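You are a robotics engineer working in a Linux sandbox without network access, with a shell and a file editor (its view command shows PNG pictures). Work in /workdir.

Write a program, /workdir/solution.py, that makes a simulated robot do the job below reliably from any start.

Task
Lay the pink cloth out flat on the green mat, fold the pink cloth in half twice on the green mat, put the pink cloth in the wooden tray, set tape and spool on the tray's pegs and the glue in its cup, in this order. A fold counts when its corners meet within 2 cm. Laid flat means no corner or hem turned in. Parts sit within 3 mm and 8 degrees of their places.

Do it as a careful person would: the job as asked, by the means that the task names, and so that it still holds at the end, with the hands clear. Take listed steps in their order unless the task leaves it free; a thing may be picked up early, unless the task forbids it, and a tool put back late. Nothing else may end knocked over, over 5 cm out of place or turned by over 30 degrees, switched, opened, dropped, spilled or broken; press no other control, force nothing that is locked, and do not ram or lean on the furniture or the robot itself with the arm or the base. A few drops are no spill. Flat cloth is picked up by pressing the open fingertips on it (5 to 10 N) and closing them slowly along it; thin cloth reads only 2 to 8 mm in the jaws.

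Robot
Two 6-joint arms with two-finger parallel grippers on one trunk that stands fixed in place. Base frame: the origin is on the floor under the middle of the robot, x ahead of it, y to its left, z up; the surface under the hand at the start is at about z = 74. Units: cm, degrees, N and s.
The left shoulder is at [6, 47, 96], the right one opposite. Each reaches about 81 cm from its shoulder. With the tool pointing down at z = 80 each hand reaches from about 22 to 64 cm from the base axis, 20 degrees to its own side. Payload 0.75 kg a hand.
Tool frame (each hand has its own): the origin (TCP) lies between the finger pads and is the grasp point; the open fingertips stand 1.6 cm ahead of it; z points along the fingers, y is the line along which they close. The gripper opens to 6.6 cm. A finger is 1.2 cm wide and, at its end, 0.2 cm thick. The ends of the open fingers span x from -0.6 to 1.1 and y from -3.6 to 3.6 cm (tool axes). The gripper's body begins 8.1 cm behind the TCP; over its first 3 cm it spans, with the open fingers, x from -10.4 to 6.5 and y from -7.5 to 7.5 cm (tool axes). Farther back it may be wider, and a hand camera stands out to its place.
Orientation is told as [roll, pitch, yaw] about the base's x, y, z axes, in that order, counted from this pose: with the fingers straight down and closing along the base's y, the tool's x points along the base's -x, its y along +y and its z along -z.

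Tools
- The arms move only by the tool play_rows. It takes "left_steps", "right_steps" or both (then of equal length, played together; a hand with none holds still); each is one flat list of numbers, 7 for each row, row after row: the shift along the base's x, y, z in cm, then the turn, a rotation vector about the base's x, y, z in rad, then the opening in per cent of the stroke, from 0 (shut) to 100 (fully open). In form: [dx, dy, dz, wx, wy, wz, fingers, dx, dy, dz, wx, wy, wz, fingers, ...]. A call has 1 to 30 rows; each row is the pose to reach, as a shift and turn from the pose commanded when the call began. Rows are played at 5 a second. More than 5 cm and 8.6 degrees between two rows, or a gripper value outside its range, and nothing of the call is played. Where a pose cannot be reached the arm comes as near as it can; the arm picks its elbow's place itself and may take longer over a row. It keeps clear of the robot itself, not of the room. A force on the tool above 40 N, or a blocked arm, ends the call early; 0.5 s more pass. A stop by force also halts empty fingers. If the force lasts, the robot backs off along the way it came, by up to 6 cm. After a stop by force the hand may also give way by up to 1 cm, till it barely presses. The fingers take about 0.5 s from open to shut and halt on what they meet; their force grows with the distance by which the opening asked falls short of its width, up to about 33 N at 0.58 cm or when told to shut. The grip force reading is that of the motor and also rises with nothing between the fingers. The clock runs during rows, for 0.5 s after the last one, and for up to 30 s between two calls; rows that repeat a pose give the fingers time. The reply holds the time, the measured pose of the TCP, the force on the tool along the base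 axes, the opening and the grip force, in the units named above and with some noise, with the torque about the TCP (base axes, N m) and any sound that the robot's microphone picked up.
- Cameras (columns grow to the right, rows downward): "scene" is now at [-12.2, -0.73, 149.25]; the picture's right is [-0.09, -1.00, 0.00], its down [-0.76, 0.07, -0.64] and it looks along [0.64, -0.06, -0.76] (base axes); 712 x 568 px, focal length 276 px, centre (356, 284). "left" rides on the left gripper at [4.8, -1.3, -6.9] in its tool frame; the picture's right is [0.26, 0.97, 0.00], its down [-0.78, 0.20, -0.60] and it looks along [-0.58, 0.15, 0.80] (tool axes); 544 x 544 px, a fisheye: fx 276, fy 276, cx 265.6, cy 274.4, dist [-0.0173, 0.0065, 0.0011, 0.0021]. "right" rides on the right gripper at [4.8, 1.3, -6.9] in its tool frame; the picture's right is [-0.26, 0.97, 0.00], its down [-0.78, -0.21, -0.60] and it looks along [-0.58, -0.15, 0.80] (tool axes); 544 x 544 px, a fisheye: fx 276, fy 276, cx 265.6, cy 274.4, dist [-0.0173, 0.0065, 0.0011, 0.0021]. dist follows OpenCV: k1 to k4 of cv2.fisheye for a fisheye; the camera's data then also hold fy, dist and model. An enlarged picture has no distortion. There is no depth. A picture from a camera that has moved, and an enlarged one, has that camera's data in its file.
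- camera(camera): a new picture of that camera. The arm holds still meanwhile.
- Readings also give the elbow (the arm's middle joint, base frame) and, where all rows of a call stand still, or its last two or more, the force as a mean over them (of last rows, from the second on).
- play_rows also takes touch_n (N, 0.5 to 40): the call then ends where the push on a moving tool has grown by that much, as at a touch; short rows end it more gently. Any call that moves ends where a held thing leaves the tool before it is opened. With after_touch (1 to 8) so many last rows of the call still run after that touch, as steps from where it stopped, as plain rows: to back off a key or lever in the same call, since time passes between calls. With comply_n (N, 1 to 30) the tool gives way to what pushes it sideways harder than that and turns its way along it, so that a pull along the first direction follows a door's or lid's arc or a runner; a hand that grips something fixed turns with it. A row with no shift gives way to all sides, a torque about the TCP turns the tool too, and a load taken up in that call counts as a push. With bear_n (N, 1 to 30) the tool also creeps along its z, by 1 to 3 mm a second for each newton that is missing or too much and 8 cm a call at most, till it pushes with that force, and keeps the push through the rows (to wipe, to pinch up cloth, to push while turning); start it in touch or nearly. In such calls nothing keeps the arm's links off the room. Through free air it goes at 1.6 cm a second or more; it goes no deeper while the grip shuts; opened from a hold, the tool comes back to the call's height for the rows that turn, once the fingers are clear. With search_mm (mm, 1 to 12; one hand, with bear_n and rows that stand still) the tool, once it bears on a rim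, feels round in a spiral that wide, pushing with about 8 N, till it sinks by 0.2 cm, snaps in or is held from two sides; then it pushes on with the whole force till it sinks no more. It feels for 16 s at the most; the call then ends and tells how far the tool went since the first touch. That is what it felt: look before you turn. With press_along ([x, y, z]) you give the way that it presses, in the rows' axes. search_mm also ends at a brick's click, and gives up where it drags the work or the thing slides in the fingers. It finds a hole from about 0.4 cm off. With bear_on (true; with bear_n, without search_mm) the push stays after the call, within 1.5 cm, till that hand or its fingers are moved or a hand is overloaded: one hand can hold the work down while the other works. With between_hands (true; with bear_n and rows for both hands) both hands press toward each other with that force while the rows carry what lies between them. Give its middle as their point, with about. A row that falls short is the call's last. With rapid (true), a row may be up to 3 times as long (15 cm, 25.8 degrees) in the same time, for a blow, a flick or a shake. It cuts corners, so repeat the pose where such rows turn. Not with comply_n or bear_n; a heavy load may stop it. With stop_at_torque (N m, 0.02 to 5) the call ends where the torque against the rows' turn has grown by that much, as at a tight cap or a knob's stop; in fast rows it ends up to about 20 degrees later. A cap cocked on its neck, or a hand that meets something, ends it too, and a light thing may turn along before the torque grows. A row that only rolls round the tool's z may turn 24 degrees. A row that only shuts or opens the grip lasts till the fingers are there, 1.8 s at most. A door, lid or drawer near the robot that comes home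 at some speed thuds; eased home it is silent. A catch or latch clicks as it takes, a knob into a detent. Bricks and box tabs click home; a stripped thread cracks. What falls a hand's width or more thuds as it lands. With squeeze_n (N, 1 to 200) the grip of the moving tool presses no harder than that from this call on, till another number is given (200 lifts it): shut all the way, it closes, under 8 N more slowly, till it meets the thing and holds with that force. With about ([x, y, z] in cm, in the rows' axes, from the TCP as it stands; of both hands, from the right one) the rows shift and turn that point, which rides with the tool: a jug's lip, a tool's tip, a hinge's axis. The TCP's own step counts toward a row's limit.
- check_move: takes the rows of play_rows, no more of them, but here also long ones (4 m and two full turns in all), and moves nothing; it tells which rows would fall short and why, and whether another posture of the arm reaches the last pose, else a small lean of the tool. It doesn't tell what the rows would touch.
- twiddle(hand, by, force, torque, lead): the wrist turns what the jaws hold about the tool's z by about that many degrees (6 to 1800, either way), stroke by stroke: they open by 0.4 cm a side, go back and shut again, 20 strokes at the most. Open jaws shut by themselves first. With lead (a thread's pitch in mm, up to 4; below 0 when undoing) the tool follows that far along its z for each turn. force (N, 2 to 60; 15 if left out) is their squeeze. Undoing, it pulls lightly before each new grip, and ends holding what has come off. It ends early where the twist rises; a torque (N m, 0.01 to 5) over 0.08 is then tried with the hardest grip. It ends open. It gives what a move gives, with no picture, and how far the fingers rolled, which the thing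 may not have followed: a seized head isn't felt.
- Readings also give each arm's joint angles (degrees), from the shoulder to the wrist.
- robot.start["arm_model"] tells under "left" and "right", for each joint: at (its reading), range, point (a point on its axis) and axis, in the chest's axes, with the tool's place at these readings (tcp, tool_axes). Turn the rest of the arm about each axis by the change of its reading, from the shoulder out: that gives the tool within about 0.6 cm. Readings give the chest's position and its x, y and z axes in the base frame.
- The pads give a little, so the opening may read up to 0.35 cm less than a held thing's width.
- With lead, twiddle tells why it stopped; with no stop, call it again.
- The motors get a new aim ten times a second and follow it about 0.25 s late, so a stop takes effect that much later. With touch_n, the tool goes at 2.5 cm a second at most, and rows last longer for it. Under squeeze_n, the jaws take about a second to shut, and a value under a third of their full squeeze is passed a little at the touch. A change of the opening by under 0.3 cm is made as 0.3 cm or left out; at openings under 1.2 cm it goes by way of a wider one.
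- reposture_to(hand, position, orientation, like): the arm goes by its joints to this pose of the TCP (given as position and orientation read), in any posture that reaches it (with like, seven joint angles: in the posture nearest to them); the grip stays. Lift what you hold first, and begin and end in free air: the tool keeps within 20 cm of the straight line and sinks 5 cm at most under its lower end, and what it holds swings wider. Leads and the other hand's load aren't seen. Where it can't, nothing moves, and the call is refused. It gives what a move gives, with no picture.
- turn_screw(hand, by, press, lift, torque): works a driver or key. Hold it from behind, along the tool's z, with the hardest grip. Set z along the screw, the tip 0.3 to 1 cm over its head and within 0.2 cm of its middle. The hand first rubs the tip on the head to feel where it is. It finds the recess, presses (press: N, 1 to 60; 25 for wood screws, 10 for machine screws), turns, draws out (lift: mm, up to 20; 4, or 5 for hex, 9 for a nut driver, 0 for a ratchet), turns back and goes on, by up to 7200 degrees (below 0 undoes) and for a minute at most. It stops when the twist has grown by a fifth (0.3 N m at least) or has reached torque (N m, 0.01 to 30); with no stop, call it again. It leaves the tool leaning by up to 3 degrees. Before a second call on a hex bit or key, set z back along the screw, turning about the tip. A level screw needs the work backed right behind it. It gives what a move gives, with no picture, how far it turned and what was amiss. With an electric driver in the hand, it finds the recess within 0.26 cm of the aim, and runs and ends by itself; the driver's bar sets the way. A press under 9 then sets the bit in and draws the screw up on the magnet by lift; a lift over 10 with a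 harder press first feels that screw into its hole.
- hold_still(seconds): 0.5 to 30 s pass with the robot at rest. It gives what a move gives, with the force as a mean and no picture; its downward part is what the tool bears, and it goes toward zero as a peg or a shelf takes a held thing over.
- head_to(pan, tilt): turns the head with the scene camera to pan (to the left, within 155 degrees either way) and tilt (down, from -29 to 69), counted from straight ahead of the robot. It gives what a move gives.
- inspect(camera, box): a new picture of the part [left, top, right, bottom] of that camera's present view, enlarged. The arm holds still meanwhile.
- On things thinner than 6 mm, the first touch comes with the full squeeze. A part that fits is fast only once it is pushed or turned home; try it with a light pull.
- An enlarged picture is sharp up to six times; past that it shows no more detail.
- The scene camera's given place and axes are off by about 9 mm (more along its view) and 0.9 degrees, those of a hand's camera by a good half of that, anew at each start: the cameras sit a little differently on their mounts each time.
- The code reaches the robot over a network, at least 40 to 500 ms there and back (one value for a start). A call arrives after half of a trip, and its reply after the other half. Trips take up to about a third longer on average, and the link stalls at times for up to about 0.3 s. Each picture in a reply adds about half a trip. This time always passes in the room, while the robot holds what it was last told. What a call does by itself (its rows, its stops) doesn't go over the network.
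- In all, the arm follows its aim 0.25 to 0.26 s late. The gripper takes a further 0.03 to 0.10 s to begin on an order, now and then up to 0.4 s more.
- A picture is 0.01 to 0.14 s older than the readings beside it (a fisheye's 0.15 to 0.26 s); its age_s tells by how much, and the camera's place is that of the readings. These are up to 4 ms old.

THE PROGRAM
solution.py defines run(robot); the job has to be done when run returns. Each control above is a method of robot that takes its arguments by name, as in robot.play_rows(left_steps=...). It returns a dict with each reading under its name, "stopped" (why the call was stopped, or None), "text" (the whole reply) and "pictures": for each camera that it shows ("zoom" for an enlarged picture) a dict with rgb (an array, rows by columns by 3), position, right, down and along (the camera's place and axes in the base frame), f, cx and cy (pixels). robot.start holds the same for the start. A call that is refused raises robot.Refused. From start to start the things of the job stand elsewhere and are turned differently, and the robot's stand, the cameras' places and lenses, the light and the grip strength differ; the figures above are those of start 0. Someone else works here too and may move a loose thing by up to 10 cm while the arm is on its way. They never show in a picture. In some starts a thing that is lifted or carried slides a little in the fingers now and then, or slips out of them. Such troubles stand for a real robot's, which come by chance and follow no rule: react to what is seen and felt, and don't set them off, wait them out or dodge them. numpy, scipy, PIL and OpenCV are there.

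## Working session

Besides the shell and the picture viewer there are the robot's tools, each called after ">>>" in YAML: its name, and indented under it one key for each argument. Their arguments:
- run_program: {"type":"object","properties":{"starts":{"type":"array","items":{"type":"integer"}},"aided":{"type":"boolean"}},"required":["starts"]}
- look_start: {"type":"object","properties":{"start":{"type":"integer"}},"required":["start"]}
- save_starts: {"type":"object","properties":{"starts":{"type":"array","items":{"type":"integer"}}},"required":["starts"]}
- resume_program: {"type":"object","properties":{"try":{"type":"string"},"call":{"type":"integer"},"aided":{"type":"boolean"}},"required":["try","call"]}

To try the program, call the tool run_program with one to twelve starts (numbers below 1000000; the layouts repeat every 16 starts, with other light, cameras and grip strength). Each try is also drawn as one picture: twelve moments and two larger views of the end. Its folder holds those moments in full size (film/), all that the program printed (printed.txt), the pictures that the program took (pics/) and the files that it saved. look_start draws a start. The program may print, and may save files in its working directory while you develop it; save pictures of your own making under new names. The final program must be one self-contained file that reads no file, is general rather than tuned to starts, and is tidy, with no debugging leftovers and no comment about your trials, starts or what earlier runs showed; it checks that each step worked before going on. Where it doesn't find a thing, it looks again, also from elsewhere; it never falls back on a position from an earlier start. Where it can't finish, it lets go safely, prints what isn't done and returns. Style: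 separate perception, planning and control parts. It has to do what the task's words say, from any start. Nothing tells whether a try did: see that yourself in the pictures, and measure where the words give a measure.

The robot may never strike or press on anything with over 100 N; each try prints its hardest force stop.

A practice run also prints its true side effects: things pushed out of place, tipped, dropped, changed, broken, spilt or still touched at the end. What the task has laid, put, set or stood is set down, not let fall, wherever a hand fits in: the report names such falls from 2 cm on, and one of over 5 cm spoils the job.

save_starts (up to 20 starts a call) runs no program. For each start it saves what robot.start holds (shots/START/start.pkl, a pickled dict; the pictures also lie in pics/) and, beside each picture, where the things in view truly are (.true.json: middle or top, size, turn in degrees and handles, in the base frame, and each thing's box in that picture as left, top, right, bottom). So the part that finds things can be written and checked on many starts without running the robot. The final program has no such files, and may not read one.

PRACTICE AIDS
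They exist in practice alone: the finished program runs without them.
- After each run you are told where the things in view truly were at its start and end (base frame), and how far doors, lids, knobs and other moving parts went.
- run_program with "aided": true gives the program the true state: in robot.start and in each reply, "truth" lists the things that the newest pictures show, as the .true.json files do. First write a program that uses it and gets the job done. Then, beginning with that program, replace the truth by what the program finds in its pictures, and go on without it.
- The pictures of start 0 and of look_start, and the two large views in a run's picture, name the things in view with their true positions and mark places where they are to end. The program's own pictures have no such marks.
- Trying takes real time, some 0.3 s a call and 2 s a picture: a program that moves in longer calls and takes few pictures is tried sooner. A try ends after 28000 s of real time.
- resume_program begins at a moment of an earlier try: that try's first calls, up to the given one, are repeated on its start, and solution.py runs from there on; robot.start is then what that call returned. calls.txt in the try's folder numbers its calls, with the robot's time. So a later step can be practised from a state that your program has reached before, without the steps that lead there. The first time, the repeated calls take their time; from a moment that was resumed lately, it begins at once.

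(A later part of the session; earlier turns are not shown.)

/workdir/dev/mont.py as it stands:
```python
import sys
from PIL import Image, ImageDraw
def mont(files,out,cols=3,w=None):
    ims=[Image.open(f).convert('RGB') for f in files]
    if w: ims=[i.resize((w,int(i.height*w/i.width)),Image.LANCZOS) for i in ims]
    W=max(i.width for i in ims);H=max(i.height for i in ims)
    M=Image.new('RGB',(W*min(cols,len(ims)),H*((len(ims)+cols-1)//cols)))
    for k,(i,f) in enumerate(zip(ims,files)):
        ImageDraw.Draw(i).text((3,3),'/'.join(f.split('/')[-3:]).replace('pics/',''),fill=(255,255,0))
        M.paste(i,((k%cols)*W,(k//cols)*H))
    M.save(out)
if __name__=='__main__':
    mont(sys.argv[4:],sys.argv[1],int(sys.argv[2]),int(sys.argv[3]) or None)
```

```bash
cd /workdir; cat src/50_plan.py; cat src/95_job.py; sed -n 1,60p src/10_base.py
```

```text
# ======================================================================== planning: cloth

PINCH_WIDTH = 6.2
ARCH_WIDTH = 2.4                 # the fingers close to this to raise an arch
BLADE_WIDTH = 4.2                # their opening while one of them slips under it
ARCH_BERTH = 5.5                 # from a corner to the arch
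ARCH_INSET = 2.2                 # from the edge to the fingertips that raise it
PINCH_BERTH = 8.0                # a pinch that is nearer to a corner may leave it curled
BITE = 2.4                       # from the edge to the fingertips that hold it
TAIL = 2.0                       # from the corner, along the edge, to fingertips that hold it by its faces
LOOSE_TAIL = 3.0                 # the same at the corner of a flap, which may be curled
ASKEW_TAIL = 7.0                 # the same where a diagonal is to be missed, so that the other corners hang apart
LEAN = 45.0


class Nook(NamedTuple):
    """A corner of the cloth and one of its two edges: the way along that edge, and the way inward from it."""
    xy: np.ndarray
    along: np.ndarray
    inward: np.ndarray

    def point(self, along, depth):
        return self.xy + along * self.along + depth * self.inward


def nook_at(outline, corner, way, distance):
    """The edge that leaves a corner counter-clockwise (1) or clockwise (-1), as it runs at about this distance."""
    edge = np.roll(outline.points, -np.linalg.norm(outline.points - corner.xy, axis=1).argmin(), 0)[::way]
    lengths = np.linalg.norm(edge - corner.xy, axis=1)
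    near, far = (edge[np.argmax(lengths > distance + k * PINCH_WIDTH / 2)] for k in (-1, 1))
    along = unit(far - near)
    return Nook(near + along * ((corner.xy - near) @ along), along, toward(bearing(along) + way * 90.0))


def near_nook(sheet, side):
    """The near corner of a rectangle on this hand's side, with its side edge."""
    near, far, edge = (1, 0, 0) if side == "left" else (2, 3, 2)
    return Nook(sheet.corners[near], unit(sheet.corners[far] - sheet.corners[near]), sheet.inwards[edge])


def standing_on(xy, heading, tilt):
    """The place at which the fingertips' lowest edge touches the mat at this point."""
    edge = turn("ZY", [heading, -tilt]) @ TOOL_DOWN @ [0.55 * np.clip(tilt / 6.0, -1.0, 1.0), 0.0, 0.0]
    return Place(at(xy, MAT_Z) - edge, heading, tilt)


def plan_touch(arm, xy, heading):
    """The most upright place with both fingertips on the mat about this point, or None if it is out of reach."""
    tilt = arm.level_tilt(at(xy, MAT_Z + 3.0), heading)
    if tilt is None or abs(arm.spin(xy, heading)) > Arm.MOST_SPIN:
        return None
    return standing_on(xy, heading, tilt)


class Blade(NamedTuple):
    """A hand that is rolled over to one side, so that its lower finger can slide under the cloth."""
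    arm: Arm
    heading: float
    roll: float

    def place(self, xy, height, width):
        """The hand's place with its lower fingertip this high over a point of the mat."""
        place = Place(at(xy, MAT_Z + height), self.heading, 0.0, self.roll)
        R = self.arm.rotation(place)
        return place.moved(R[:, 1] * np.sign(R[2, 1]) * width / 2 + 0.6 * abs(R[2, 0]) * UP)


def blade_toward(arm, way, roll):
    """The blade whose fingers point along this bearing."""
    return Blade(arm, way - math.copysign(90.0, roll), roll)


class Stroke(NamedTuple):
    """The way on which a blade's lower finger crosses the cloth's edge at this point, along a floor at this level."""
    blade: Blade
    edge: np.ndarray
    inward: np.ndarray
    floor: float

    def crossing_angle(self):
        return wrap(bearing(self.inward) - self.blade.arm.azimuth(self.edge))

    def skim(self):
        """How high the finger is told to be. Pushing straight out from its shoulder, the arm would dig it in."""
        return np.interp(abs(self.crossing_angle()), (40.0, 52.0), (0.35, 0.17))

    def point(self, depth):
        """The way slants so as to run across the arm."""
        slant = math.copysign(np.clip(85.0 - abs(self.crossing_angle()), 0.0, 38.0), self.crossing_angle())
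        return self.edge + depth * toward(bearing(self.inward) + slant) / math.cos(math.radians(slant))

    def place(self, depth, height, width):
        return self.blade.place(self.point(depth), self.floor - MAT_Z + height, width)


class Grip(NamedTuple):
    """How a hand takes the cloth: it presses its open fingertips on it at stand, and closes them.

    With no blade that is a pinch. With one it only raises an arch in the edge; the blade then slips
    under the arch and along to the corner, and holds that by its faces, which leaves no crease.
    """
    side: str
    stand: Place
    cost: float = 0.0
    nook: Nook = None
    blade: Blade = None
    tail: float = TAIL
    exact: bool = False          # whether the hand camera is to guide it to the corner

    def costing(self, more):
        return self._replace(cost=self.cost + more)

    def resembles(self, other):
        return (self.side == other.side and bool(self.blade) == bool(other.blade)
                and norm(self.stand.p - other.stand.p) < 3.5 and self.nook.inward @ other.nook.inward > 0.7)


def cheapest(grips):
    return min(filter(None, grips), key=lambda grip: grip.cost, default=None)


def plan_pinch(room, outline, nook, distance, inset=BITE, swings=(0, 180, 20, -20, 160, -160)):
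    """The pinch that closes along a nook's edge, this far from its corner, or None."""
    def fingertips(shift):
        return [nook.point(distance + k * PINCH_WIDTH / 2, shift) for k in (-1, 1)]

    def depth(shift):
        return min(inset, *map(outline.depth, fingertips(shift)))

    arm, shift = room.arm, max(np.arange(1.0, 6.0, 0.1), key=lambda s: depth(s) - 0.1 * s)
    cost = 6.0 * outline.roughness([nook.xy, *fingertips(shift)], 1.0) + 3.0 * max(1.5 - depth(shift), 0.0)
    stands = [plan_touch(arm, nook.point(distance, shift), bearing(nook.inward) + swing) for swing in swings]
    return cheapest(Grip(arm.side, stand, cost + (abs(stand.tilt) + abs(arm.spin(stand.p, stand.heading)) / 4.0
                                                  + 8.0 * rank) / 40.0, nook)
                    for rank, stand in enumerate(stands) if stand and room.hand_clearance(stand, PINCH_WIDTH) > 0.3)


def plan_bite(room, outline, nook, berth=ARCH_BERTH, tail=TAIL, either_way=False):
    """The grip on a nook's edge by its faces, or None. The hand leans to its own side, unless either way will do."""
    arch = plan_pinch(room, outline, nook, berth, ARCH_INSET, (0, 180, 15, -15, 165, -165))
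    if arch is None or outline.depth(nook.point(berth, -3.0)) > -1.5:
        return None
    own, exact = -SIGN[arch.side], tail == TAIL
    tail = next((t for t in np.arange(tail, berth, 0.3) if outline.depth(nook.point(t, BITE)) > 1.3), berth)
    rolls = [own * LEAN, own * (LEAN - 9.0)] + [-own * LEAN, -own * (LEAN - 9.0), own * (LEAN - 15.0)] * either_way
    for swing, roll in itertools.product((0.0, 15.0, -15.0, 30.0, -30.0), rolls):
        blade = blade_toward(room.arm, bearing(nook.inward) + swing, roll)
        mouth, corner = blade.place(nook.point(berth, -2.0), 0.1, BLADE_WIDTH), blade.place(nook.point(tail, BITE), 0.6, 1.0)
        rising = [corner.moved(9.0 * u * UP)._replace(roll=(1.0 - u) * roll) for u in (0.3, 0.6, 1.0)]
        if (room.arm.can_take(corner, *rising) and room.arm.can_take(mouth)
                and min(room.hand_clearance(place, BLADE_WIDTH) for place in (mouth, corner)) > 0.3):
            return arch._replace(blade=blade, tail=tail, exact=exact).costing(abs(swing) / 30.0 + (LEAN - abs(roll)) / 20.0)
    return None


def leaning_apart(grip, berth):
    """The grip for a narrow strip, where the hands must lean apart; that makes the fingertips creep inward."""
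    return grip._replace(stand=standing_on(grip.nook.point(berth, ARCH_INSET - 0.6), bearing(grip.nook.inward), 33.0))


def corner_grips(room, outline, corner, tail, cost):
    """The best grip by the faces and the best pinch on each edge of a loose corner; a pinch may catch other layers."""
    def bite(way, berth):
        grip = plan_bite(room, outline, nook_at(outline, corner, way, berth), berth, tail, either_way=True)
        return grip and grip.costing(0.2 * (berth - ARCH_BERTH))

    def pinch(way, berth):
        grip = plan_pinch(room, outline, nook_at(outline, corner, way, berth), berth)
        return grip and grip.costing(4.0 + 0.5 * (PINCH_BERTH - berth))

    grips = [cheapest(bite(way, berth) for berth in {max(ARCH_BERTH, tail), ASKEW_TAIL}) for way in (1, -1)]
    grips += [cheapest(pinch(way, berth) for berth in (PINCH_BERTH, PINCH_BERTH - 2.0)) for way in (1, -1)]
    return [grip.costing(cost + max(corner.angle - 95.0, 0.0) / 20.0) for grip in grips if grip]


def heap_grips(room, outline, preferred):
    """Grips on a heap; smooth flaps that stand out cost least, as do those in the preferred direction."""
    def cost(corner):
        offset = corner.xy - outline.middle
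        return max(corner.angle - 70.0, 0.0) / 40.0 - 0.1 * norm(offset) - 0.2 * offset @ preferred

    corners = sorted(outline.corners(150.0), key=cost)[:5] or [outline.farthest(lambda p: -p[:, 0])]
    return [grip for corner in corners for grip in corner_grips(room, outline, corner, LOOSE_TAIL, cost(corner))]


def far_tip(outline, held):
    return outline.farthest(lambda p: np.linalg.norm(p - held, axis=1))


def tip_grips(room, outline, held, tail):
    """Grips on the corners of a trail that lie farthest from where it was held."""
    tip = far_tip(outline, held)
    corners = [tip] + [corner for corner in outline.corners() if norm(corner.xy - tip.xy) > 3.0]
    shortfalls = [norm(tip.xy - held) - norm(corner.xy - held) for corner in corners]
    return [grip for corner, short in zip(corners, shortfalls) if short < 4.0
            for grip in corner_grips(room, outline, corner, tail, 0.6 * short)]


def trailing_grips(room, outline, held, other):
    """Grips on the corners of a cloth laid down from two points; best is a neighbour of the corner still held."""
    along = unit(other - held)
    deepest = np.abs(cross2(along, outline.points - held)).max()
    grips = []
    for corner in outline.corners(155.0):
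        offset = corner.xy - held
        depth, beyond = abs(cross2(along, offset)), max(norm(offset) - CLOTH, 0.0)
        if norm(offset) > 17.0 and depth > 0.6 * deepest:
            cost = 0.2 * (offset @ along) + 0.6 * (deepest - depth) + 1.2 * beyond
            grips += corner_grips(room, outline, corner, ASKEW_TAIL if beyond > 2.0 else LOOSE_TAIL, cost)
    return grips or tip_grips(room, outline, held, LOOSE_TAIL)


def open_ends(outline):
    """The hems that are likely to be whole ends, each with the bearing that it faces.

    The far end is where the hands let go last; unless the cloth is nearly open, its edge is a crease.
    """
    ends = [(wrap(bearing(hem.second.xy - hem.first.xy) - 90.0), hem) for hem in find_hems(outline) if hem.doubt < 11.0]
    return [(facing, hem) for facing, hem in ends if abs(facing) > 60.0 or outline.area > 0.85 * CLOTH ** 2]


def arms_clear(rooms, grips):
    """Whether each of two hands keeps clear of the other one and of its forearm."""
    return all(norm((other.stand.p - u * own.stand.p - (1.0 - u) * rooms[own.side].arm.shoulder)[:2]) > 10.5 + 10.0 * u
               for own, other in (grips, grips[::-1]) for u in np.linspace(0.5, 1.0, 6))


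def end_grips(rooms, outline, misses):
    """A pair of grips on the side hems at one end of the cloth, or None; best is the near end, taken by its faces.

    After a miss the spot changes, and after two the kind of grip or the end.
    """
    options = []
    for facing, hem in open_ends(outline):
        corners = [(hem.first, -1), (hem.second, 1)][::1 if abs(facing) > 60.0 else -1]
        awkward = np.interp(abs(facing), (20.0, 90.0, 160.0), (2.5, 5.0, 0.0))
        bites, pinches = [], []
        for side, (corner, way) in zip(SIDES, corners):
            berth = max(ARCH_BERTH, 1.4 * corner.cut + 3.3) + 1.4 * (misses % 2)
            bites.append(plan_bite(rooms[side], outline, nook_at(outline, corner, way, berth), berth))
            berth = max(PINCH_BERTH, berth)
            pinches.append(plan_pinch(rooms[side], outline, nook_at(outline, corner, way, berth), berth))
        options += [(hem.doubt + awkward + extra + sum(grip.cost for grip in grips), grips)
                    for extra, grips in ((0.0, bites), (6.0, pinches)) if all(grips) and arms_clear(rooms, grips)]
    options.sort(key=lambda option: option[0])
    return options[misses // 2][1] if misses // 2 < len(options) else None


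def room_on_mat(mat, handy, half_size):
    """The middle, nearest to a handy point, for a thing that is to lie well within the mat."""
    room = MAT_HALF - 2.5 - np.asarray(half_size)
    return mat.to_base(np.clip(mat.to_local(handy), -room, room))


def sideways_place(side, p, heading, phase):
    """A hand that leans to its own side, and is turned about its fingers by phase, its top going forward."""
    R = turn("ZYX", [heading, 0.0, -SIGN[side] * LEAN]) @ TOOL_DOWN @ turn("z", -SIGN[side] * phase)
    heading, pitch, roll = Rotation.from_matrix(R @ TOOL_DOWN).as_euler("ZYX", degrees=True)
    return Place(p, heading, -pitch, roll)


# ======================================================================== the whole job

def fold_and_stow(rig, todo):
    """Takes the cloth through its steps; where one fails, the cloth is spread out afresh."""
    steps = list(todo)
    for tries in range(15):
        todo[:] = steps
        Spreader(rig, folded=tries > 0).run()
        todo.pop(0)
        try:
            Folder(rig).run()
            todo.pop(0)
            Stower(rig).run()
            todo.pop(0)
            return
        except (Spoilt, Trouble) as trouble:
            print("starting over with the cloth:", trouble)
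            ClothHands(rig).put_down()
    raise Trouble("the cloth keeps failing")


def run(robot):
    rig = Rig(robot)
    todo = ["lay the cloth out flat", "fold it twice", "put it in the tray", "set tape, spool and glue"]
    try:
        rig.calibrate()
        fold_and_stow(rig, todo)
        Setter(rig).run()
    except (Trouble, robot.Refused) as trouble:
        print(f"gave up ({trouble}); not done: {', '.join(todo)}")
        rig.let_go_safely()
"""Spread, fold and stow a cloth, then set tape, spool and glue on the tray's fittings.

Parts: geometry, perception, arm model, planning, control, and the steps of the job.
Units are cm, degrees and N in the base frame; joint angles are in radians.
"""
import copy
import itertools
import math
from typing import NamedTuple

import cv2
import numpy as np
from scipy.optimize import least_squares
from scipy.spatial.transform import Rotation

SIDES = ("left", "right")
OTHER = {"left": "right", "right": "left"}
SIGN = {"left": 1.0, "right": -1.0}
UP = np.array([0.0, 0.0, 1.0])
DOWNWARD = [0, 0, -1]

TABLE_Z = 74.0
MAT_Z = 74.2
MAT_HALF = 23.0                  # the mat's lines are 2 cm apart and end 2 cm inside its edge
CLOTH = 35.0                     # the side of the square cloth
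CLOTH_TIME = 2600.0              # seconds after which no new try at the cloth is begun
STROKE = 6.6
TIP_AHEAD = 1.6                  # from the TCP to the fingertips
TIP_CORNER_X = 0.93              # tool x of the fingertip corner that the hand camera sees
TIPS = np.array([0.35, 0.0, TIP_AHEAD])
TOOL_DOWN = np.diag([-1.0, 1.0, -1.0])


class Trouble(Exception):
    """A step did not go as planned and has to be looked at again."""


class Spoilt(Exception):
    """The cloth has lost its shape or place and has to be spread out afresh."""


# ======================================================================== geometry

def norm(v):
    return float(np.linalg.norm(v))


def unit(v):
    return np.asarray(v, float) / max(norm(v), 1e-9)


def wrap(angle, period=360.0):
    return (angle + period / 2) % period - period / 2


def bearing(v):
    return math.degrees(math.atan2(v[1], v[0]))


def toward(angle):
```

```bash
cd /workdir; cat dev/r14.py; cat dev/build.sh; cat dev/last.sh; cat dev/f1.py
```

```text
_ZOOM = True
_HANDPICS = True
def run(robot):
    q = open("/workdir/dev/queue").read().strip().split("\n"); open("/workdir/dev/queue", "w").write("\n".join(q[1:]))
    src, cmd = q[0].split(" ", 1)
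    rig = _restore(robot, src); print(q[0], _time.strftime("%H:%M:%S"))
    exec(cmd, globals(), dict(rig=rig, F=Folder(rig), S=Stower(rig)))
    print(_time.strftime("%H:%M:%S"))

def G(**k): globals().update(k)

def order(w):
    sh = Sheet(w.look(), w.rig.mat); c = _tc()[:, :2]
    if sh.cover > 0.6: _S["order"] = [int(np.argmin(np.linalg.norm(c - p, axis=1))) for p in sh.corners]
    else:
        m = [re.search(r"\[\[.*\]\]", l).group(0) for l in last_flat()]
        c = np.array(eval(m[-1]))[:, :2]; c = c - c.mean(0)
        _S["order"] = [int(np.argmax(c @ w)) for w in Sheet.DIAGONALS]

import re
def last_flat(run="145"):
    L = open("/workdir/runs/%s_start%s/log.txt" % (run, _START)).read().split("\n")
    k = [i for i, l in enumerate(L) if "flat? True" in l][0]
    return [l for l in L[:k] if " look " in l][-1:]

def fold2(F): order(F); F.attempt(F.fold_again, 1); F.checked(2)
def stow(S):
    order(S); S.turn_packet(Sheet(S.look(), S.rig.mat)); S.rig.survey(); p = Sheet(S.look(), S.rig.mat); p.flaw_as_folded(2)
    S.take_packet(p); S.draw_into(S.rig.tray); S.put_down(); S.is_stowed(3.0)

def arch(F, width=2.4, force=6.0, inset=2.4, berth=5.5, tilt=33.0, wait=0, again=0):
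    rig = F.rig; order(F); sheet = Sheet(F.look(), rig.mat)
    grips = [plan_bite(rig.room(side), sheet.outline, near_nook(sheet, side)) for side in SIDES]
    grips = [grip._replace(stand=standing_on(grip.nook.point(berth, inset), bearing(grip.nook.inward), tilt)) for grip in grips]
    F.hover(sheet.outline, {grip.side: grip.stand for grip in grips}, PINCH_WIDTH)
    rig.follow({grip.side: [grip.stand.moved(0.5 * UP)] for grip in grips}, speed=1.2, settle=1)
    rig.gather(SIDES, force, width); _held(rig, "arched", True)
    if width < 2.0: rig.fingers(SIDES, 2.6)
    strokes = {}
    for grip in grips:
        edge = grip.nook.point((rig.tips(grip.side)[:2] - grip.nook.xy) @ grip.nook.along, 0.3)
        strokes[grip.side] = Stroke(grip.blade, edge, grip.nook.inward, rig.level_at(edge))
    rig.follow({side: [rig.place(side).moved(4.0 * UP), stroke.place(-3.0, 5.0, 0.0)._replace(roll=stroke.blade.roll / 5)] for side, stroke in strokes.items()}, speed=1.5)
    rig.follow({side: [stroke.place(depth, height, BLADE_WIDTH) for depth, height in ((-3.5, 2.5), (-2.0, 0.8))] for side, stroke in strokes.items()}, opening=BLADE_WIDTH, speed=2.0, settle=2)
    _held(rig, "mouth")
    _save("mouth", View(rig.robot.camera(camera="left")["pictures"]["left"]).rgb[20:470, 170:395])

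def snap(rig, text):
    v = rig.table_view(rig.tray.to_base([0.0, 16.0]), (15.0, 30.0), 6.0); c = _tc()
    d = np.linalg.norm(c[:, None] - c, axis=2).max()
    print("  SNAP", text, _save(text, v.rgb), "gap %.1f" % d, (c - np.median(c, 0)).round(1).tolist(), rig.width("right"), rig.tips("right"))

def draw(S, roll, high=7.0, gap=2.0, out=((-9.25, 2.8), (-10.75, 6.3), (-10.75, 13.0)), low=1.3, y0=-7.25, heading=0.0):
    rig, side, tray = S.rig, "right", S.rig.tray
    def place(x, y, z): return Place(at(tray.to_base([x, y]), z), tray.yaw + heading, 0.0, roll)
    high = MAT_Z + high
    snap(rig, "taken")
    rig.go(side, rig.place(side).at_height(high), place(1.0, 25.0, high), speed=2.0); snap(rig, "up")
    rig.go(side, place(1.0, 13.0, high), place(1.0, -0.25, TRAY_Z + 4.8), speed=2.0); snap(rig, "over")
    rig.go(side, place(1.0, y0, TRAY_Z + low), speed=1.5, settle=1); snap(rig, "low")
    rig.fingers([side], gap); snap(rig, "open")
    rig.go(side, *[place(1.0, y, TRAY_Z + z) for y, z in out], speed=1.0)
    S.put_down(); snap(rig, "done")

def exp_scoop(S, roll=30.0, **k):
    p = Sheet(S.look(), S.rig.mat); snap(S.rig, "start")
    S.scoop(p.outline, p.edge_middle(2), p.inwards[2], roll, 2.9); draw(S, roll, **k)

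def exp_arch(S, width=2.4, roll=30.0, **k):
    rig = S.rig; p = Sheet(S.look(), rig.mat); snap(rig, "start")
    nook = Nook(p.corners[2], unit(p.corners[3] - p.corners[2]), p.inwards[2]); half = p.sides[2] / 2
    grip = plan_bite(rig.room("right"), p.outline, nook, half, half); print(_g(grip))
    S.take(p.outline, [grip], width); draw(S, roll, **k)

def exp_cross(S, inset=1.6, **k):
    rig = S.rig; p = Sheet(S.look(), rig.mat); snap(rig, "start")
    stand = plan_touch(rig.arms["right"], p.edge_middle(2) + inset * p.inwards[2], bearing(p.inwards[2]) - 90.0); print(stand)
    S.take(p.outline, [Grip("right", stand)]); draw(S, 0.0, **k)

def exp_open(S, berth=5.5, width=2.4, pinch=False, inset=None, roll=30.0, **k):
    rig = S.rig; p = Sheet(S.look(), rig.mat); snap(rig, "start")
    nook = Nook(p.corners[1], unit(p.corners[2] - p.corners[1]), p.inwards[1])
    if inset: G(ARCH_INSET=inset)
    grip = plan_pinch(rig.room("right"), p.outline, nook, berth) if pinch else plan_bite(rig.room("right"), p.outline, nook, berth, berth, True); print(_g(grip))
    S.take(p.outline, [grip], width); snap(rig, "took")
    mid, start = p.corners.mean(0), rig.place("right"); b = bearing(start.p[:2] - mid) % 360.0
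    turning = 90.0 - bearing(p.inwards[1])
    rig.go("right", start.at_height(MAT_Z + 4.0), *[Place(at(mid + (7.0 + 3 * u) * toward(b + u * (265.0 - b)), MAT_Z + 5.0), start.heading + u * turning, 0.0, start.roll) for u in (0.25, 0.5, 0.75, 1.0)], speed=1.5)
    draw(S, 0.0 if pinch else math.copysign(roll, start.roll), heading=round((start.heading + turning) / 90.0) * 90.0, **k)

def exp_corner(S, depth=2.8, high=5.0, far=False):
    rig, side = S.rig, "right"; rig.survey(); p = Sheet(S.look(), rig.mat); snap(rig, "start"); tray = rig.tray
    mid = p.corners.mean(0); way = bearing(mid - p.corners[2])
    S.take(p.outline, [Grip(side, plan_touch(rig.arms[side], p.corners[2] + depth * toward(way), way))]); snap(rig, "took")
    def place(x, y, z, h): return Place(at(tray.to_base([x, y]), MAT_Z + z), tray.yaw + h)
    arc = [Place(at(mid - r * toward(way + a), MAT_Z + high), way + a * 0.8) for a, r in ((15, 11.0), (35, 13.0), (55, 16.0))]
    rig.go(side, *arc, speed=1.5); snap(rig, "arc")
    if far:
        rig.go(side, place(-3, 12, high, 95), place(-4, -2, high, 92), speed=1.5); snap(rig, "over")
        rig.go(side, place(-2, -5.5, high, 100), place(4, -6.5, high - 1, 125), place(6.8, -6.8, 1.8, 135), speed=1.2, settle=1)
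    else:
        rig.go(side, place(6, 14, high, 105), place(7, -2, high, 95), speed=1.5); snap(rig, "over")
        rig.go(side, place(4, -5.5, high, 81), place(-4, -6.5, high - 1, 55), place(-6.8, -6.8, 1.8, 45), speed=1.2, settle=1)
    snap(rig, "low"); rig.fingers([side], 4.5); rig.go(side, rig.place(side).moved(7.0 * UP), speed=1.5)
    S.put_down(); snap(rig, "done"); S.is_stowed(3.0)

def exp_stretch(rig):
    pair = Pair(rig); mid = np.array([32.0, 0.0]); z = CLOTH + 1.0
    def show(text, pic=False):
        n = _save("hang", rig.scene_view([at(mid + [i, j], k) for i in (-5, 8) for j in (-25, 25) for k in (85, 114)]).rgb) if pic else ""
        print(text, n, "span %.1f" % norm(rig.tips("left") - rig.tips("right")), [rig.reply[s + "_wrist_force"] for s in SIDES], [rig.width(s) for s in SIDES])
    def to(span, **k):
        pair.span = span; p = pair.places(mid, z)
        return rig.follow({s: [p[s]] for s in SIDES}, may_stop=True, **k)
    show("start", True)
    for touch in (4.0, 6.0, 9.0):
        to(21.0, speed=2.0); show("slack")
        r = to(44.0, speed=0.5, touch_n=touch); show("touch %s" % touch, True)
        if not all(rig.holds(s) for s in SIDES): return
    top = norm(rig.tips("left") - rig.tips("right"))
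    to(top - 7.0, speed=2.0); to(top - 6.0, speed=1.0, settle=2); show("slack")
    for k in range(8):
        rig.play({s: [[0, SIGN[s] * d, 0, 0, 0, 0, 0] for d in (0.25, 0.5, 0.5, 0.5)] for s in SIDES}); show("step %d" % k)
        if max(abs(rig.reply[s + "_wrist_force"][1]) for s in SIDES) > 16: break

def exp_stretch2(rig):
    pair = Pair(rig); mid = np.array([32.0, 0.0]); z = CLOTH + 1.0
    def span(): return norm(rig.tips("left") - rig.tips("right"))
    def show(text, pic=False):
        n = _save("hang", rig.scene_view([at(mid + [i, j], k) for i in (-5, 8) for j in (-25, 25) for k in (85, 114)]).rgb) if pic else ""
        print(text, n, "span %.1f" % span(), [rig.reply[s + "_wrist_force"] for s in SIDES], [rig.width(s) for s in SIDES])
    def to(span, **k):
        pair.span = span; p = pair.places(mid, z)
        return rig.follow({s: [p[s]] for s in SIDES}, may_stop=True, **k)
    for touch in (5.0, 8.0):
        to(20.0, speed=2.0); to(21.5, speed=0.4); show("slack")
        r = to(40.0, speed=0.5, touch_n=touch); show("touch %s" % touch, True)
        if not all(rig.holds(s) for s in SIDES): return
    to(20.0, speed=2.0); to(21.5, speed=0.4); show("slack")
    for k in range(12):
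        rig.play({s: [[0, SIGN[s] * d, 0, 0, 0, 0, 0] for d in (0.3, 0.6, 0.6)] for s in SIDES}); show("step %d" % k)
        if max(abs(rig.reply[s + "_wrist_force"][1]) for s in SIDES) > 24: break
    show("end", True)

def pic(rig, side, name):
    keep = _S.get("truth"); n = _save(name + "_" + side[0], View(rig.robot.camera(camera=side)["pictures"][side]).rgb[130:470, 110:450]); _S["truth"] = keep; return n

def nip(F, sheet, side, deep=3.0, out=1.4, tail=2.0, force=5.0, roll=3.0, anchor=1.0, steps=7):
    rig = F.rig; nook = near_nook(sheet, side)
    p = nook.point(tail, 0.0); p = p - sheet.outline.depth(p) * nook.inward
    w, heading = deep + out, bearing(nook.along)
    stand = Place(at(p + (deep - w / 2) * nook.inward, MAT_Z), heading, 0.0, -SIGN[side] * roll)
    F.hover(sheet.outline, {side: stand}, w)
    rig.follow({side: [stand.moved(0.6 * UP)]}, speed=1.2, settle=1)
    rig.fingers([side], *[w] * 10, bear_n=force, press_along=DOWNWARD)
    print("  nip stand", side, pic(rig, side, "stand"), rig.tips(side) - stand.p)
    rows = [[*(anchor * nook.inward * (w - c) / 2), 0, 0, 0, 0, c] for c in np.linspace(w, 0.0, steps)[1:]]
    rig.play({side: rows[:steps // 2]}, bear_n=force, press_along=DOWNWARD); pic(rig, side, "half")
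    rest = np.array(rows[steps // 2:] + rows[-1:] * 2); rest[:, :2] -= rows[steps // 2 - 1][:2]
    rig.opening[side] = 0.0
    if rig.play({side: rest}, bear_n=force, press_along=DOWNWARD): rig.shut(side)
    print("  nipped", side, pic(rig, side, "nipped"), rig.tips(side) - stand.p, rig.width(side))
    xy = rig.tips(side)[:2]
    rig.go(side, rig.place(side).moved(1.0 * UP), sideways_place(side, at(xy, MAT_Z + 1.3), heading, 0.0), speed=1.0, may_stop=True)
    print("  leant", side, pic(rig, side, "leant"), rig.width(side))

def exp_nip(F, sides=("right", "left"), fold=True, **k):
    order(F); sheet = Sheet(F.look(), F.rig.mat)
    for side in sides: nip(F, sheet, side, **k)
    F.overhangs(sheet)
    if fold and all(F.rig.holds(s) for s in SIDES):
        deep = k.get("deep", 3.0)
        F.check_layers(near_nook(sheet, "left"), 2.0)
        F.turn_over(sheet, [np.array([k.get("tail", 2.0), deep / 1.2])] * 2, 0.8, (0.6, 0.0)); F.checked(2)

def nip2(F, outline, side, nook, berth, deep, out=1.3, force=5.0, roll=3.0, swing=0.0):
    rig = F.rig
    p = nook.point(berth, 0.0); p = p - outline.depth(p) * nook.inward
    w, heading = deep + out, bearing(nook.along) + swing
    stand = plan_touch(rig.arms[side], p + (deep - w / 2) * nook.inward, heading)
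    stand = stand._replace(roll=roll * np.sign(cross2(nook.along, nook.inward))); print("  stand", stand)
    rig.follow({side: rig.way_up(side, MAT_Z + 9.0) + [stand.moved(9.0 * UP), stand.moved(3.0 * UP)]}, opening=w)
    rig.follow({side: [stand.moved(0.6 * UP)]}, speed=1.2, settle=1)
    rows = [[0, 0, 0, 0, 0, 0, w]] * 9 + [[*(nook.inward * (w - c) / 2), 0, 0, 0, 0, c] for c in np.linspace(w, 0.0, 6)[1:]]
    rig.opening[side] = 0.0
    if rig.play({side: rows + rows[-1:] * 2}, bear_n=force, press_along=DOWNWARD): rig.shut(side)
    print("  nipped", side, pic(rig, side, "nipped"), rig.tips(side) - stand.p, rig.width(side))
    return p

def exp_help(F, berth=10.0, h=5.0, entry=5.5, deep=3.0, pull=1.0, rdeep=2.0, fold=True, rtail=1.6, lean=40.0):
    rig = F.rig; order(F); sheet = Sheet(F.look(), rig.mat); nook = near_nook(sheet, "left")
    grip = plan_bite(rig.room("left"), sheet.outline, nook)
    p = nip2(F, sheet.outline, "right", nook, berth, deep)
    top = Place(at(p + (deep - pull) * nook.inward, MAT_Z + h), bearing(nook.along), 0.0, lean)
    rig.go("right", rig.place("right").moved(1.2 * UP), top, speed=1.0, settle=1)
    _held(rig, "lifted", True)
    stroke = Stroke(grip.blade, nook.point(entry, 0.3), nook.inward, MAT_Z)
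    rig.go("left", stroke.place(-6.0, 8.0, BLADE_WIDTH), opening=BLADE_WIDTH)
    F.glide({"left": stroke}, ((-3.5, 2.5), (-2.0, 0.7)), speed=2.0, settle=2); pic(rig, "left", "mouth")
    F.glide({"left": stroke}, ((-1.2, 0.25), (BITE - 0.3, 0.25)), speed=0.8, settle=1)
    print("  shut", F.shut_at_corner(grip, stroke), rig.width("left"))
    _held(rig, "bitten", True)
    rig.go("right", top.at_height(MAT_Z + 2.0), speed=1.5); rig.fingers(["right"], 2.5); rig.go("right", top.moved([0, -3.0, 3.0]), speed=1.5)
    _held(rig, "freed", True)
    if not fold: return
    now = Sheet(F.look(), rig.mat); rn = near_nook(now, "right")
    nip2(F, now.outline, "right", rn, rtail, rdeep)
    xy = rig.tips("right")[:2]
    rig.go("right", rig.place("right").moved(1.0 * UP), sideways_place("right", at(xy, MAT_Z + 1.3), bearing(rn.along), 0.0), speed=1.0, may_stop=True)
    o = F.overhangs(sheet); o[1] = np.array([rtail, rdeep / 1.2])
    F.check_layers(nook, o[0][0])
    F.turn_over(sheet, o, 0.9, (0.6, 0.0)); F.checked(2)

def shove(F, sheet, side, base=5.4, push=2.2, out=0.8, inset=1.8, force=5.0, tilt=0.0, roll=2.0):
    rig = F.rig; nook = near_nook(sheet, side)
    hem = nook.point(0.0, inset); hem = hem - sheet.outline.depth(hem + 0.5 * nook.along) * nook.along + 0.5 * nook.along
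    w, heading = base + out, bearing(nook.inward)
    stand = standing_on(hem + (base - w / 2) * nook.along, heading, tilt)._replace(roll=roll * SIGN[side])
    rig.follow({side: rig.way_up(side, MAT_Z + 9.0) + [stand.moved(9.0 * UP), stand.moved(3.0 * UP)]}, opening=w)
    rig.follow({side: [stand.moved(0.6 * UP)]}, speed=1.2, settle=1)
    end = base - push
    rows = [[0, 0, 0, 0, 0, 0, w]] * 9 + [[*(nook.along * (w - c) / 2), 0, 0, 0, 0, c] for c in np.linspace(w, end, 5)[1:]]
    rig.opening[side] = end
    rig.play({side: rows + rows[-1:] * 2}, bear_n=force, press_along=DOWNWARD)
    print("  shoved", side, pic(rig, side, "shoved"), rig.tips(side) - stand.p, rig.width(side))
    grip = plan_bite(rig.room(side), sheet.outline, nook)
    stroke = Stroke(grip.blade, nook.point((rig.tips(side)[:2] - nook.xy) @ nook.along, 0.3), nook.inward, MAT_Z)
    rig.go(side, rig.place(side).moved(4.0 * UP), stroke.place(-3.0, 5.0, 0.0)._replace(roll=stroke.blade.roll / 5), speed=1.5)
    F.glide({side: stroke}, ((-3.5, 2.5), (-2.0, 0.7)), speed=2.0, settle=2); pic(rig, side, "mouth")
    return grip, stroke

def exp_shove(F, fold=False, **k):
    rig = F.rig; order(F); sheet = Sheet(F.look(), rig.mat)
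    made = {side: shove(F, sheet, side, **k) for side in SIDES}
    strokes = {side: m[1] for side, m in made.items()}
    F.slide_in(strokes)
    for side, (grip, stroke) in made.items():
        F.see_bite(grip)

def open_corner(F, strip, base=5.4, end=1.8, inset=1.8, side="left"):
    rig = F.rig
    grip = plan_bite(rig.room(side), strip.outline, near_nook(strip, side)); nook = grip.nook
    F.shove(strip.outline, side, nook.point(0.0, inset), nook.along, bearing(nook.inward), base, end); pic(rig, side, "shoved")
    r = F.shut_at_corner(grip, F.slip_under([grip])[side]); print("  open corner", r, rig.width(side)); pic(rig, side, "shut"); _held(rig, "shut")
    return r

def crease_corner(F, strip, deep=1.7, tail=1.8):
    rig, side = F.rig, "right"; nook = near_nook(strip, side)
    F.shove(strip.outline, side, nook.point(tail, 0.0), nook.inward, bearing(nook.along), deep, 0.0); pic(rig, side, "nipped")
    rig.go(side, rig.place(side).moved(1.0 * UP), sideways_place(side, at(rig.tips(side), MAT_Z + 1.3), bearing(nook.along), 0.0), speed=1.0, may_stop=True)
    pic(rig, side, "leant"); print("  crease", rig.width(side))
    return rig.holds(side)

def exp_new(F, fold=True, deep=1.7, tail=1.8, **k):
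    rig = F.rig; order(F); strip = Sheet(F.look(), rig.mat)
    if not open_corner(F, strip, **k) or not fold: return
    if not crease_corner(F, strip, deep, tail): return
    o = F.overhangs(strip)
    F.check_layers(near_nook(strip, "left"), o[0][0])
    F.turn_over(strip, o, 0.8, (0.6, 0.0)); F.checked(2)

def open_corner(F, strip, grip, base=5.4, end=1.8, inset=1.8, lead=0.9):
    rig, side, nook = F.rig, grip.side, grip.nook
    F.shove(strip.outline, side, nook.point(0.0, inset), nook.along, bearing(nook.inward), base, end); pic(rig, side, "shoved")
    r = F.shut_at_corner(grip, F.slip_under([grip], lead)[side]); print("  open corner", r, rig.width(side)); _held(rig, "shut")
    return r

def exp_new(F, fold=True, sides=SIDES, **k):
    rig = F.rig; order(F); strip = Sheet(F.look(), rig.mat)
    grips = dict(zip(SIDES, F.near_grips(strip, ARCH_BERTH)))
    if not all([open_corner(F, strip, grips[s], **k) for s in sides]) or not fold: return
    o = F.overhangs(strip)
    F.check_layers(near_nook(strip, "left"), o[0][0])
    F.turn_over(strip, o, 0.8, (0.6, 0.0)); F.checked(2)

def shove2(F, outline, side, edge, way, heading, depth, opening, tilt=0.0, roll=2.5, out=1.1):
    rig, width = F.rig, depth + out
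    stand = standing_on(edge + (depth - width / 2 - outline.depth(edge)) * way, heading, tilt)._replace(roll=math.copysign(roll, cross2(toward(heading), way)))
    F.hover(outline, {side: stand}, width)
    rig.go(side, stand.moved(0.6 * UP), speed=1.2, settle=1); print("   stand miss", rig.tips(side) - stand.p)
    closing = np.linspace(width, opening, 1 + math.ceil((width - opening) / 0.9))
    rows = [[*np.multiply(way, (width - w) / 2), 0, 0, 0, 0, w] for w in (*[width] * 10, *closing, opening, opening)]
    rig.opening[side] = opening
    if rig.play({side: rows}, bear_n=6.0, press_along=DOWNWARD, **({"bear_on": True} if opening else {})): rig.fingers([side], opening, opening)
    print("   shoved", pic(rig, side, "shoved"), rig.tips(side) - stand.p, rig.width(side))

def exp_held(F, inset=5.5, base=5.4, end=3.3, tilt=40.0, high=0.45, deep=2.6, tail=2.2, fold=True):
    rig = F.rig; order(F); strip = Sheet(F.look(), rig.mat); nook = near_nook(strip, "left")
    grip = plan_bite(rig.room("left"), strip.outline, nook)
    shove2(F, strip.outline, "right", nook.point(0.0, inset), nook.along, bearing(-nook.inward), base, end, tilt)
    along = (rig.tips("right")[:2] - nook.xy) @ nook.along
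    def place(depth, height, width=BLADE_WIDTH, a=along): return grip.blade.place(nook.point(a, depth), height, width)
    rig.go("left", place(-7.0, 7.0), place(-3.5, 2.5), place(-2.0, high + 0.3), opening=BLADE_WIDTH, speed=2.5, settle=2)
    find_mouth(rig.hand_view("left"), at(nook.point(along, 0.3), MAT_Z), nook.inward); _held(rig, "arch", True)
    rig.go("left", place(-1.2, high), place(BITE, high), speed=0.8, settle=1); print("   low", _low(rig, "left") - at(nook.point(along, BITE), 0))
    F.see_bite(grip)
    rig.go("left", *[place(BITE, 0.8, w) for w in (2.0, 1.0)], opening=2.0, speed=0.8); rig.shut("left")
    rig.go("right", rig.place("right").moved(at(2.0 * nook.inward, 3.0)), speed=1.5)
    _held(rig, "shut", True)
    if not fold or not rig.holds("left"): return
    rn = near_nook(strip, "right")
    shove2(F, strip.outline, "right", rn.point(tail, 0.0), rn.inward, bearing(rn.along), deep, 0.0, 0.0, 4.0, 1.3)
    rig.go("right", rig.place("right").moved(1.0 * UP), sideways_place("right", at(rig.tips("right"), MAT_Z + 1.3), bearing(rn.along), 0.0), speed=1.0, may_stop=True)
    o = F.overhangs(strip)
    if not rig.holds("right"): return
    F.check_layers(nook, o[0][0])
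    F.turn_over(strip, o, 0.95, (0.6, 0.0)); F.checked(2)

def low_take(F, strip, grip, lean=56.0, skim=-0.15, width=2.4, berth=6.0, inset=1.8, force=6.0):
    rig, side, nook = F.rig, grip.side, grip.nook
    stand = standing_on(nook.point(berth, inset), bearing(nook.inward), 0.0)
    F.hover(strip.outline, {side: stand}, PINCH_WIDTH)
    rig.go(side, stand.moved(0.5 * UP), speed=1.2, settle=1); rig.gather([side], width)
    steep = grip.blade._replace(roll=math.copysign(lean, grip.blade.roll))
    print("  can", side, rig.arms[side].can_take(steep.place(nook.point(berth, -2.0), 0.1, BLADE_WIDTH)), rig.arms[side].can_take(steep.place(nook.point(berth - 1.5, 2.0), 0.1, BLADE_WIDTH)), np.degrees(rig.arms[side].joints_for(steep.place(nook.point(berth - 1.5, 2.0), 0.1, BLADE_WIDTH))))
    Stroke.skim = lambda s: skim
    def glide(strokes, steps, **o):
        steps = [(d, h + 0.35 * (d < -1.5)) for d, h in steps]
        r = ClothHands.glide(F, strokes, steps, **o); print("     glide", steps[-1], _low(rig, side) - at(strokes[side].point(steps[-1][0]), 0), rig.reply[side + "_wrist_force"]); return r
    F.glide = glide
    stroke = F.slip_under([grip._replace(blade=steep)])[side]
    r = F.shut_at_corner(grip, stroke); print("  low take", r, rig.width(side)); _held(rig, "shut")
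    return r

def exp_low(F, side="left", **k):
    rig = F.rig; order(F); strip = Sheet(F.look(), rig.mat)
    grips = dict(zip(SIDES, F.near_grips(strip, ARCH_BERTH))); print([_g(g) for g in grips.values()])
    low_take(F, strip, grips[side], **k)

def exp_mid(F, inset=2.0, tilt=33.0, roll=20.0, width=PINCH_WIDTH, goal=38.0, shift=0.0, top=17.5, path=((17.0, 14.5), (13.0, 12.6), (8.0, 9.5), (4.0, 6.0), (1.0, 3.0), (0.0, 1.5))):
    rig = F.rig; order(F); strip = Sheet(F.look(), rig.mat); ahead = toward(rig.mat.yaw)
    stands = {side: standing_on(strip.middles[k] + inset * strip.inwards[k] + shift * ahead, bearing(strip.inwards[k]), tilt) for side, k in zip(SIDES, (0, 2))}
    F.hover(strip.outline, stands, width)
    rig.home_in({s: p.moved(0.6 * UP) for s, p in stands.items()}, 0.15, 0.5); print("  homed", [rig.tips(s) - stands[s].p for s in SIDES])
    rig.gather(SIDES, 0.0); print("  pinched", [rig.tips(s) - stands[s].p for s in SIDES], [rig.width(s) for s in SIDES], [pic(rig, s, "pinched") for s in SIDES])
    left, right = (rig.tips(s)[:2] for s in SIDES); mid, span = (left + right) / 2, norm(left - right)
    def places(m, z, r=0.0): return {s: Place(at(m + SIGN[s] * toward(rig.mat.yaw + 90.0) * span / 2, MAT_Z + z), rig.mat.yaw - SIGN[s] * 90.0, tilt, SIGN[s] * r) for s in SIDES}
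    def go(*steps, **o): return rig.follow({s: [p[s] for p in steps] for s in SIDES}, **o)
    def snap(t):
        v = rig.table_view(np.array([48.0, -4.0]), (18.0, 16.0), 19.0); print("  ", t, _save(t, v.rgb), _tc().round(1).tolist(), [rig.width(s) for s in SIDES])
    end = np.array([goal, mid[1]])
    print("  can", [[rig.arms[s].can_take(places(end, 1.5, r)[s]) for r in (0, 10, 20, 30, 40)] for s in SIDES])
    go(places(mid, 7.0), speed=1.5, settle=1); [pic(rig, s, "tent") for s in SIDES]; snap("tent")
    go(places(mid, top), places(end + 20.0 * ahead, top), speed=1.7, settle=4); [pic(rig, s, "hang") for s in SIDES]; snap("hang")
    go(*[places(end + d * ahead, z, roll * np.clip(1 - d / 13.0, 0, 1)) for d, z in path], speed=1.5, settle=1); snap("laid")
    rig.fingers(SIDES, 2.5)
    go(places(end - 2.0 * ahead, 2.0, roll), places(end - 4.0 * ahead, 3.5, roll), places(end - 4.0 * ahead, 8.0), speed=1.2)
    rig.park(*SIDES); _zoom(F); F.checked(2)

def shove2(F, outline, side, edge, way, heading, depth, opening, tilt=0.0, roll=2.5, out=1.4):
    rig, width = F.rig, depth + out
    stand = standing_on(edge + (depth - width / 2 - outline.depth(edge)) * way, heading, tilt)._replace(roll=math.copysign(roll, cross2(toward(heading), way)))
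    F.hover(outline, {side: stand}, width); print("   can", rig.arms[side].can_take(stand))
    rig.home_in({side: stand.moved(0.6 * UP)}, 0.2, 0.6); print("   stand miss", rig.tips(side) - stand.p)
    closing = np.linspace(width, opening, 1 + math.ceil((width - opening) / 0.7))
    rows = [[*np.multiply(way, (width - w) / 2), 0, 0, 0, 0, w] for w in (*[width] * 10, *closing, opening, opening)]
    rig.opening[side] = opening
    if rig.play({side: rows}, bear_n=5.0, press_along=DOWNWARD, **({"bear_on": True} if opening else {})) or not opening: rig.fingers([side], opening, opening)
    print("   shoved", rig.tips(side) - stand.p - at(way * (width - opening) / 2, 0), rig.width(side))

def exp_held(F, inset=4.3, base=5.1, end=3.0, tilt=44.0, high=0.5, deep=3.2, tail=2.2, fold=True):
    rig = F.rig; order(F); strip = Sheet(F.look(), rig.mat); nook = near_nook(strip, "left")
    grip = plan_bite(rig.room("left"), strip.outline, nook)
    shove2(F, strip.outline, "right", nook.point(0.0, inset), nook.along, bearing(-nook.inward), base, end, tilt)
    along = (rig.tips("right")[:2] - nook.xy) @ nook.along
    def place(depth, height, width=BLADE_WIDTH, a=along): return grip.blade.place(nook.point(a, depth), height, width)
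    rig.go("left", place(-7.0, 7.0), place(-3.5, 2.5), place(-2.0, high + 0.3), opening=BLADE_WIDTH, speed=2.5, settle=2)
    pic(rig, "left", "mouth"); _held(rig, "arch")
    rig.go("left", place(-1.2, high), place(BITE - 0.2, high), speed=0.8, settle=1); print("   low", _low(rig, "left") - at(nook.point(along, BITE), 0))
    pic(rig, "left", "under")
    rig.go("left", *[place(BITE - 0.2, 0.8, w) for w in (2.0, 1.0)], opening=2.0, speed=0.8); rig.shut("left")
    rig.go("right", rig.place("right").moved(at(2.0 * nook.inward, 3.0)), speed=1.5)
    _held(rig, "shut", True); c = _tc()[_S["order"]]
    if not fold or not rig.holds("left") or np.sort(c[:, 2])[-2] < 0.25: return
    rn = near_nook(strip, "right")
    shove2(F, strip.outline, "right", rn.point(tail, 0.0), rn.inward, bearing(rn.along), deep, 0.0, 0.0, 3.0); pic(rig, "right", "nipped")
    rig.go("right", rig.place("right").moved(1.0 * UP), sideways_place("right", at(rig.tips("right"), MAT_Z + 1.3), bearing(rn.along), 0.0), speed=1.0, may_stop=True)
    o = F.overhangs(strip)
    if not rig.holds("right"): return
    o[1] = np.array([tail, deep / 1.2 - 0.3])
    F.turn_over(strip, o, 0.95, (0.6, 0.0)); F.checked(2)
#!/bin/bash
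cd /workdir; cat src/*.py dev/$1.py dev/harness.py > solution.py; python3 -m py_compile solution.py; python3 -m pyflakes solution.py 2>/dev/null | head
#!/bin/bash
# usage: last.sh N [cols] [width] [pattern]  - logs of the last N runs and a montage of their pictures
cd /workdir; date +%H:%M; n=${1:-1}; rs=$(ls -d runs/* | tail -$n)
for r in $rs; do echo "== $r"; grep -v "   pull \[" $r/log.txt | cut -c1-${W:-250}; done
rm -f /tmp/m.png; f=""; for r in $rs; do f="$f $(ls $r/d*${4:-}*.jpg 2>/dev/null)"; done
python3 dev/mont.py /tmp/m.png ${2:-4} ${3:-400} $f
_LIMIT = 760
_ZOOM = True
_VARY = dict(AIM_LOOSE=(True, False))
def run(robot):
    rig = Rig(robot)
    rig.calibrate()
    try:
        while True:
            fold_and_stow(rig, [1, 2, 3, 4])
            print("CLOTH DONE")
            if _S["t"] > _LIMIT - 200: break
            S = Stower(rig); S.fetch(S.look())
    except (SystemError, Spoilt, Trouble) as t:
        print("gave up cloth", repr(t))
```

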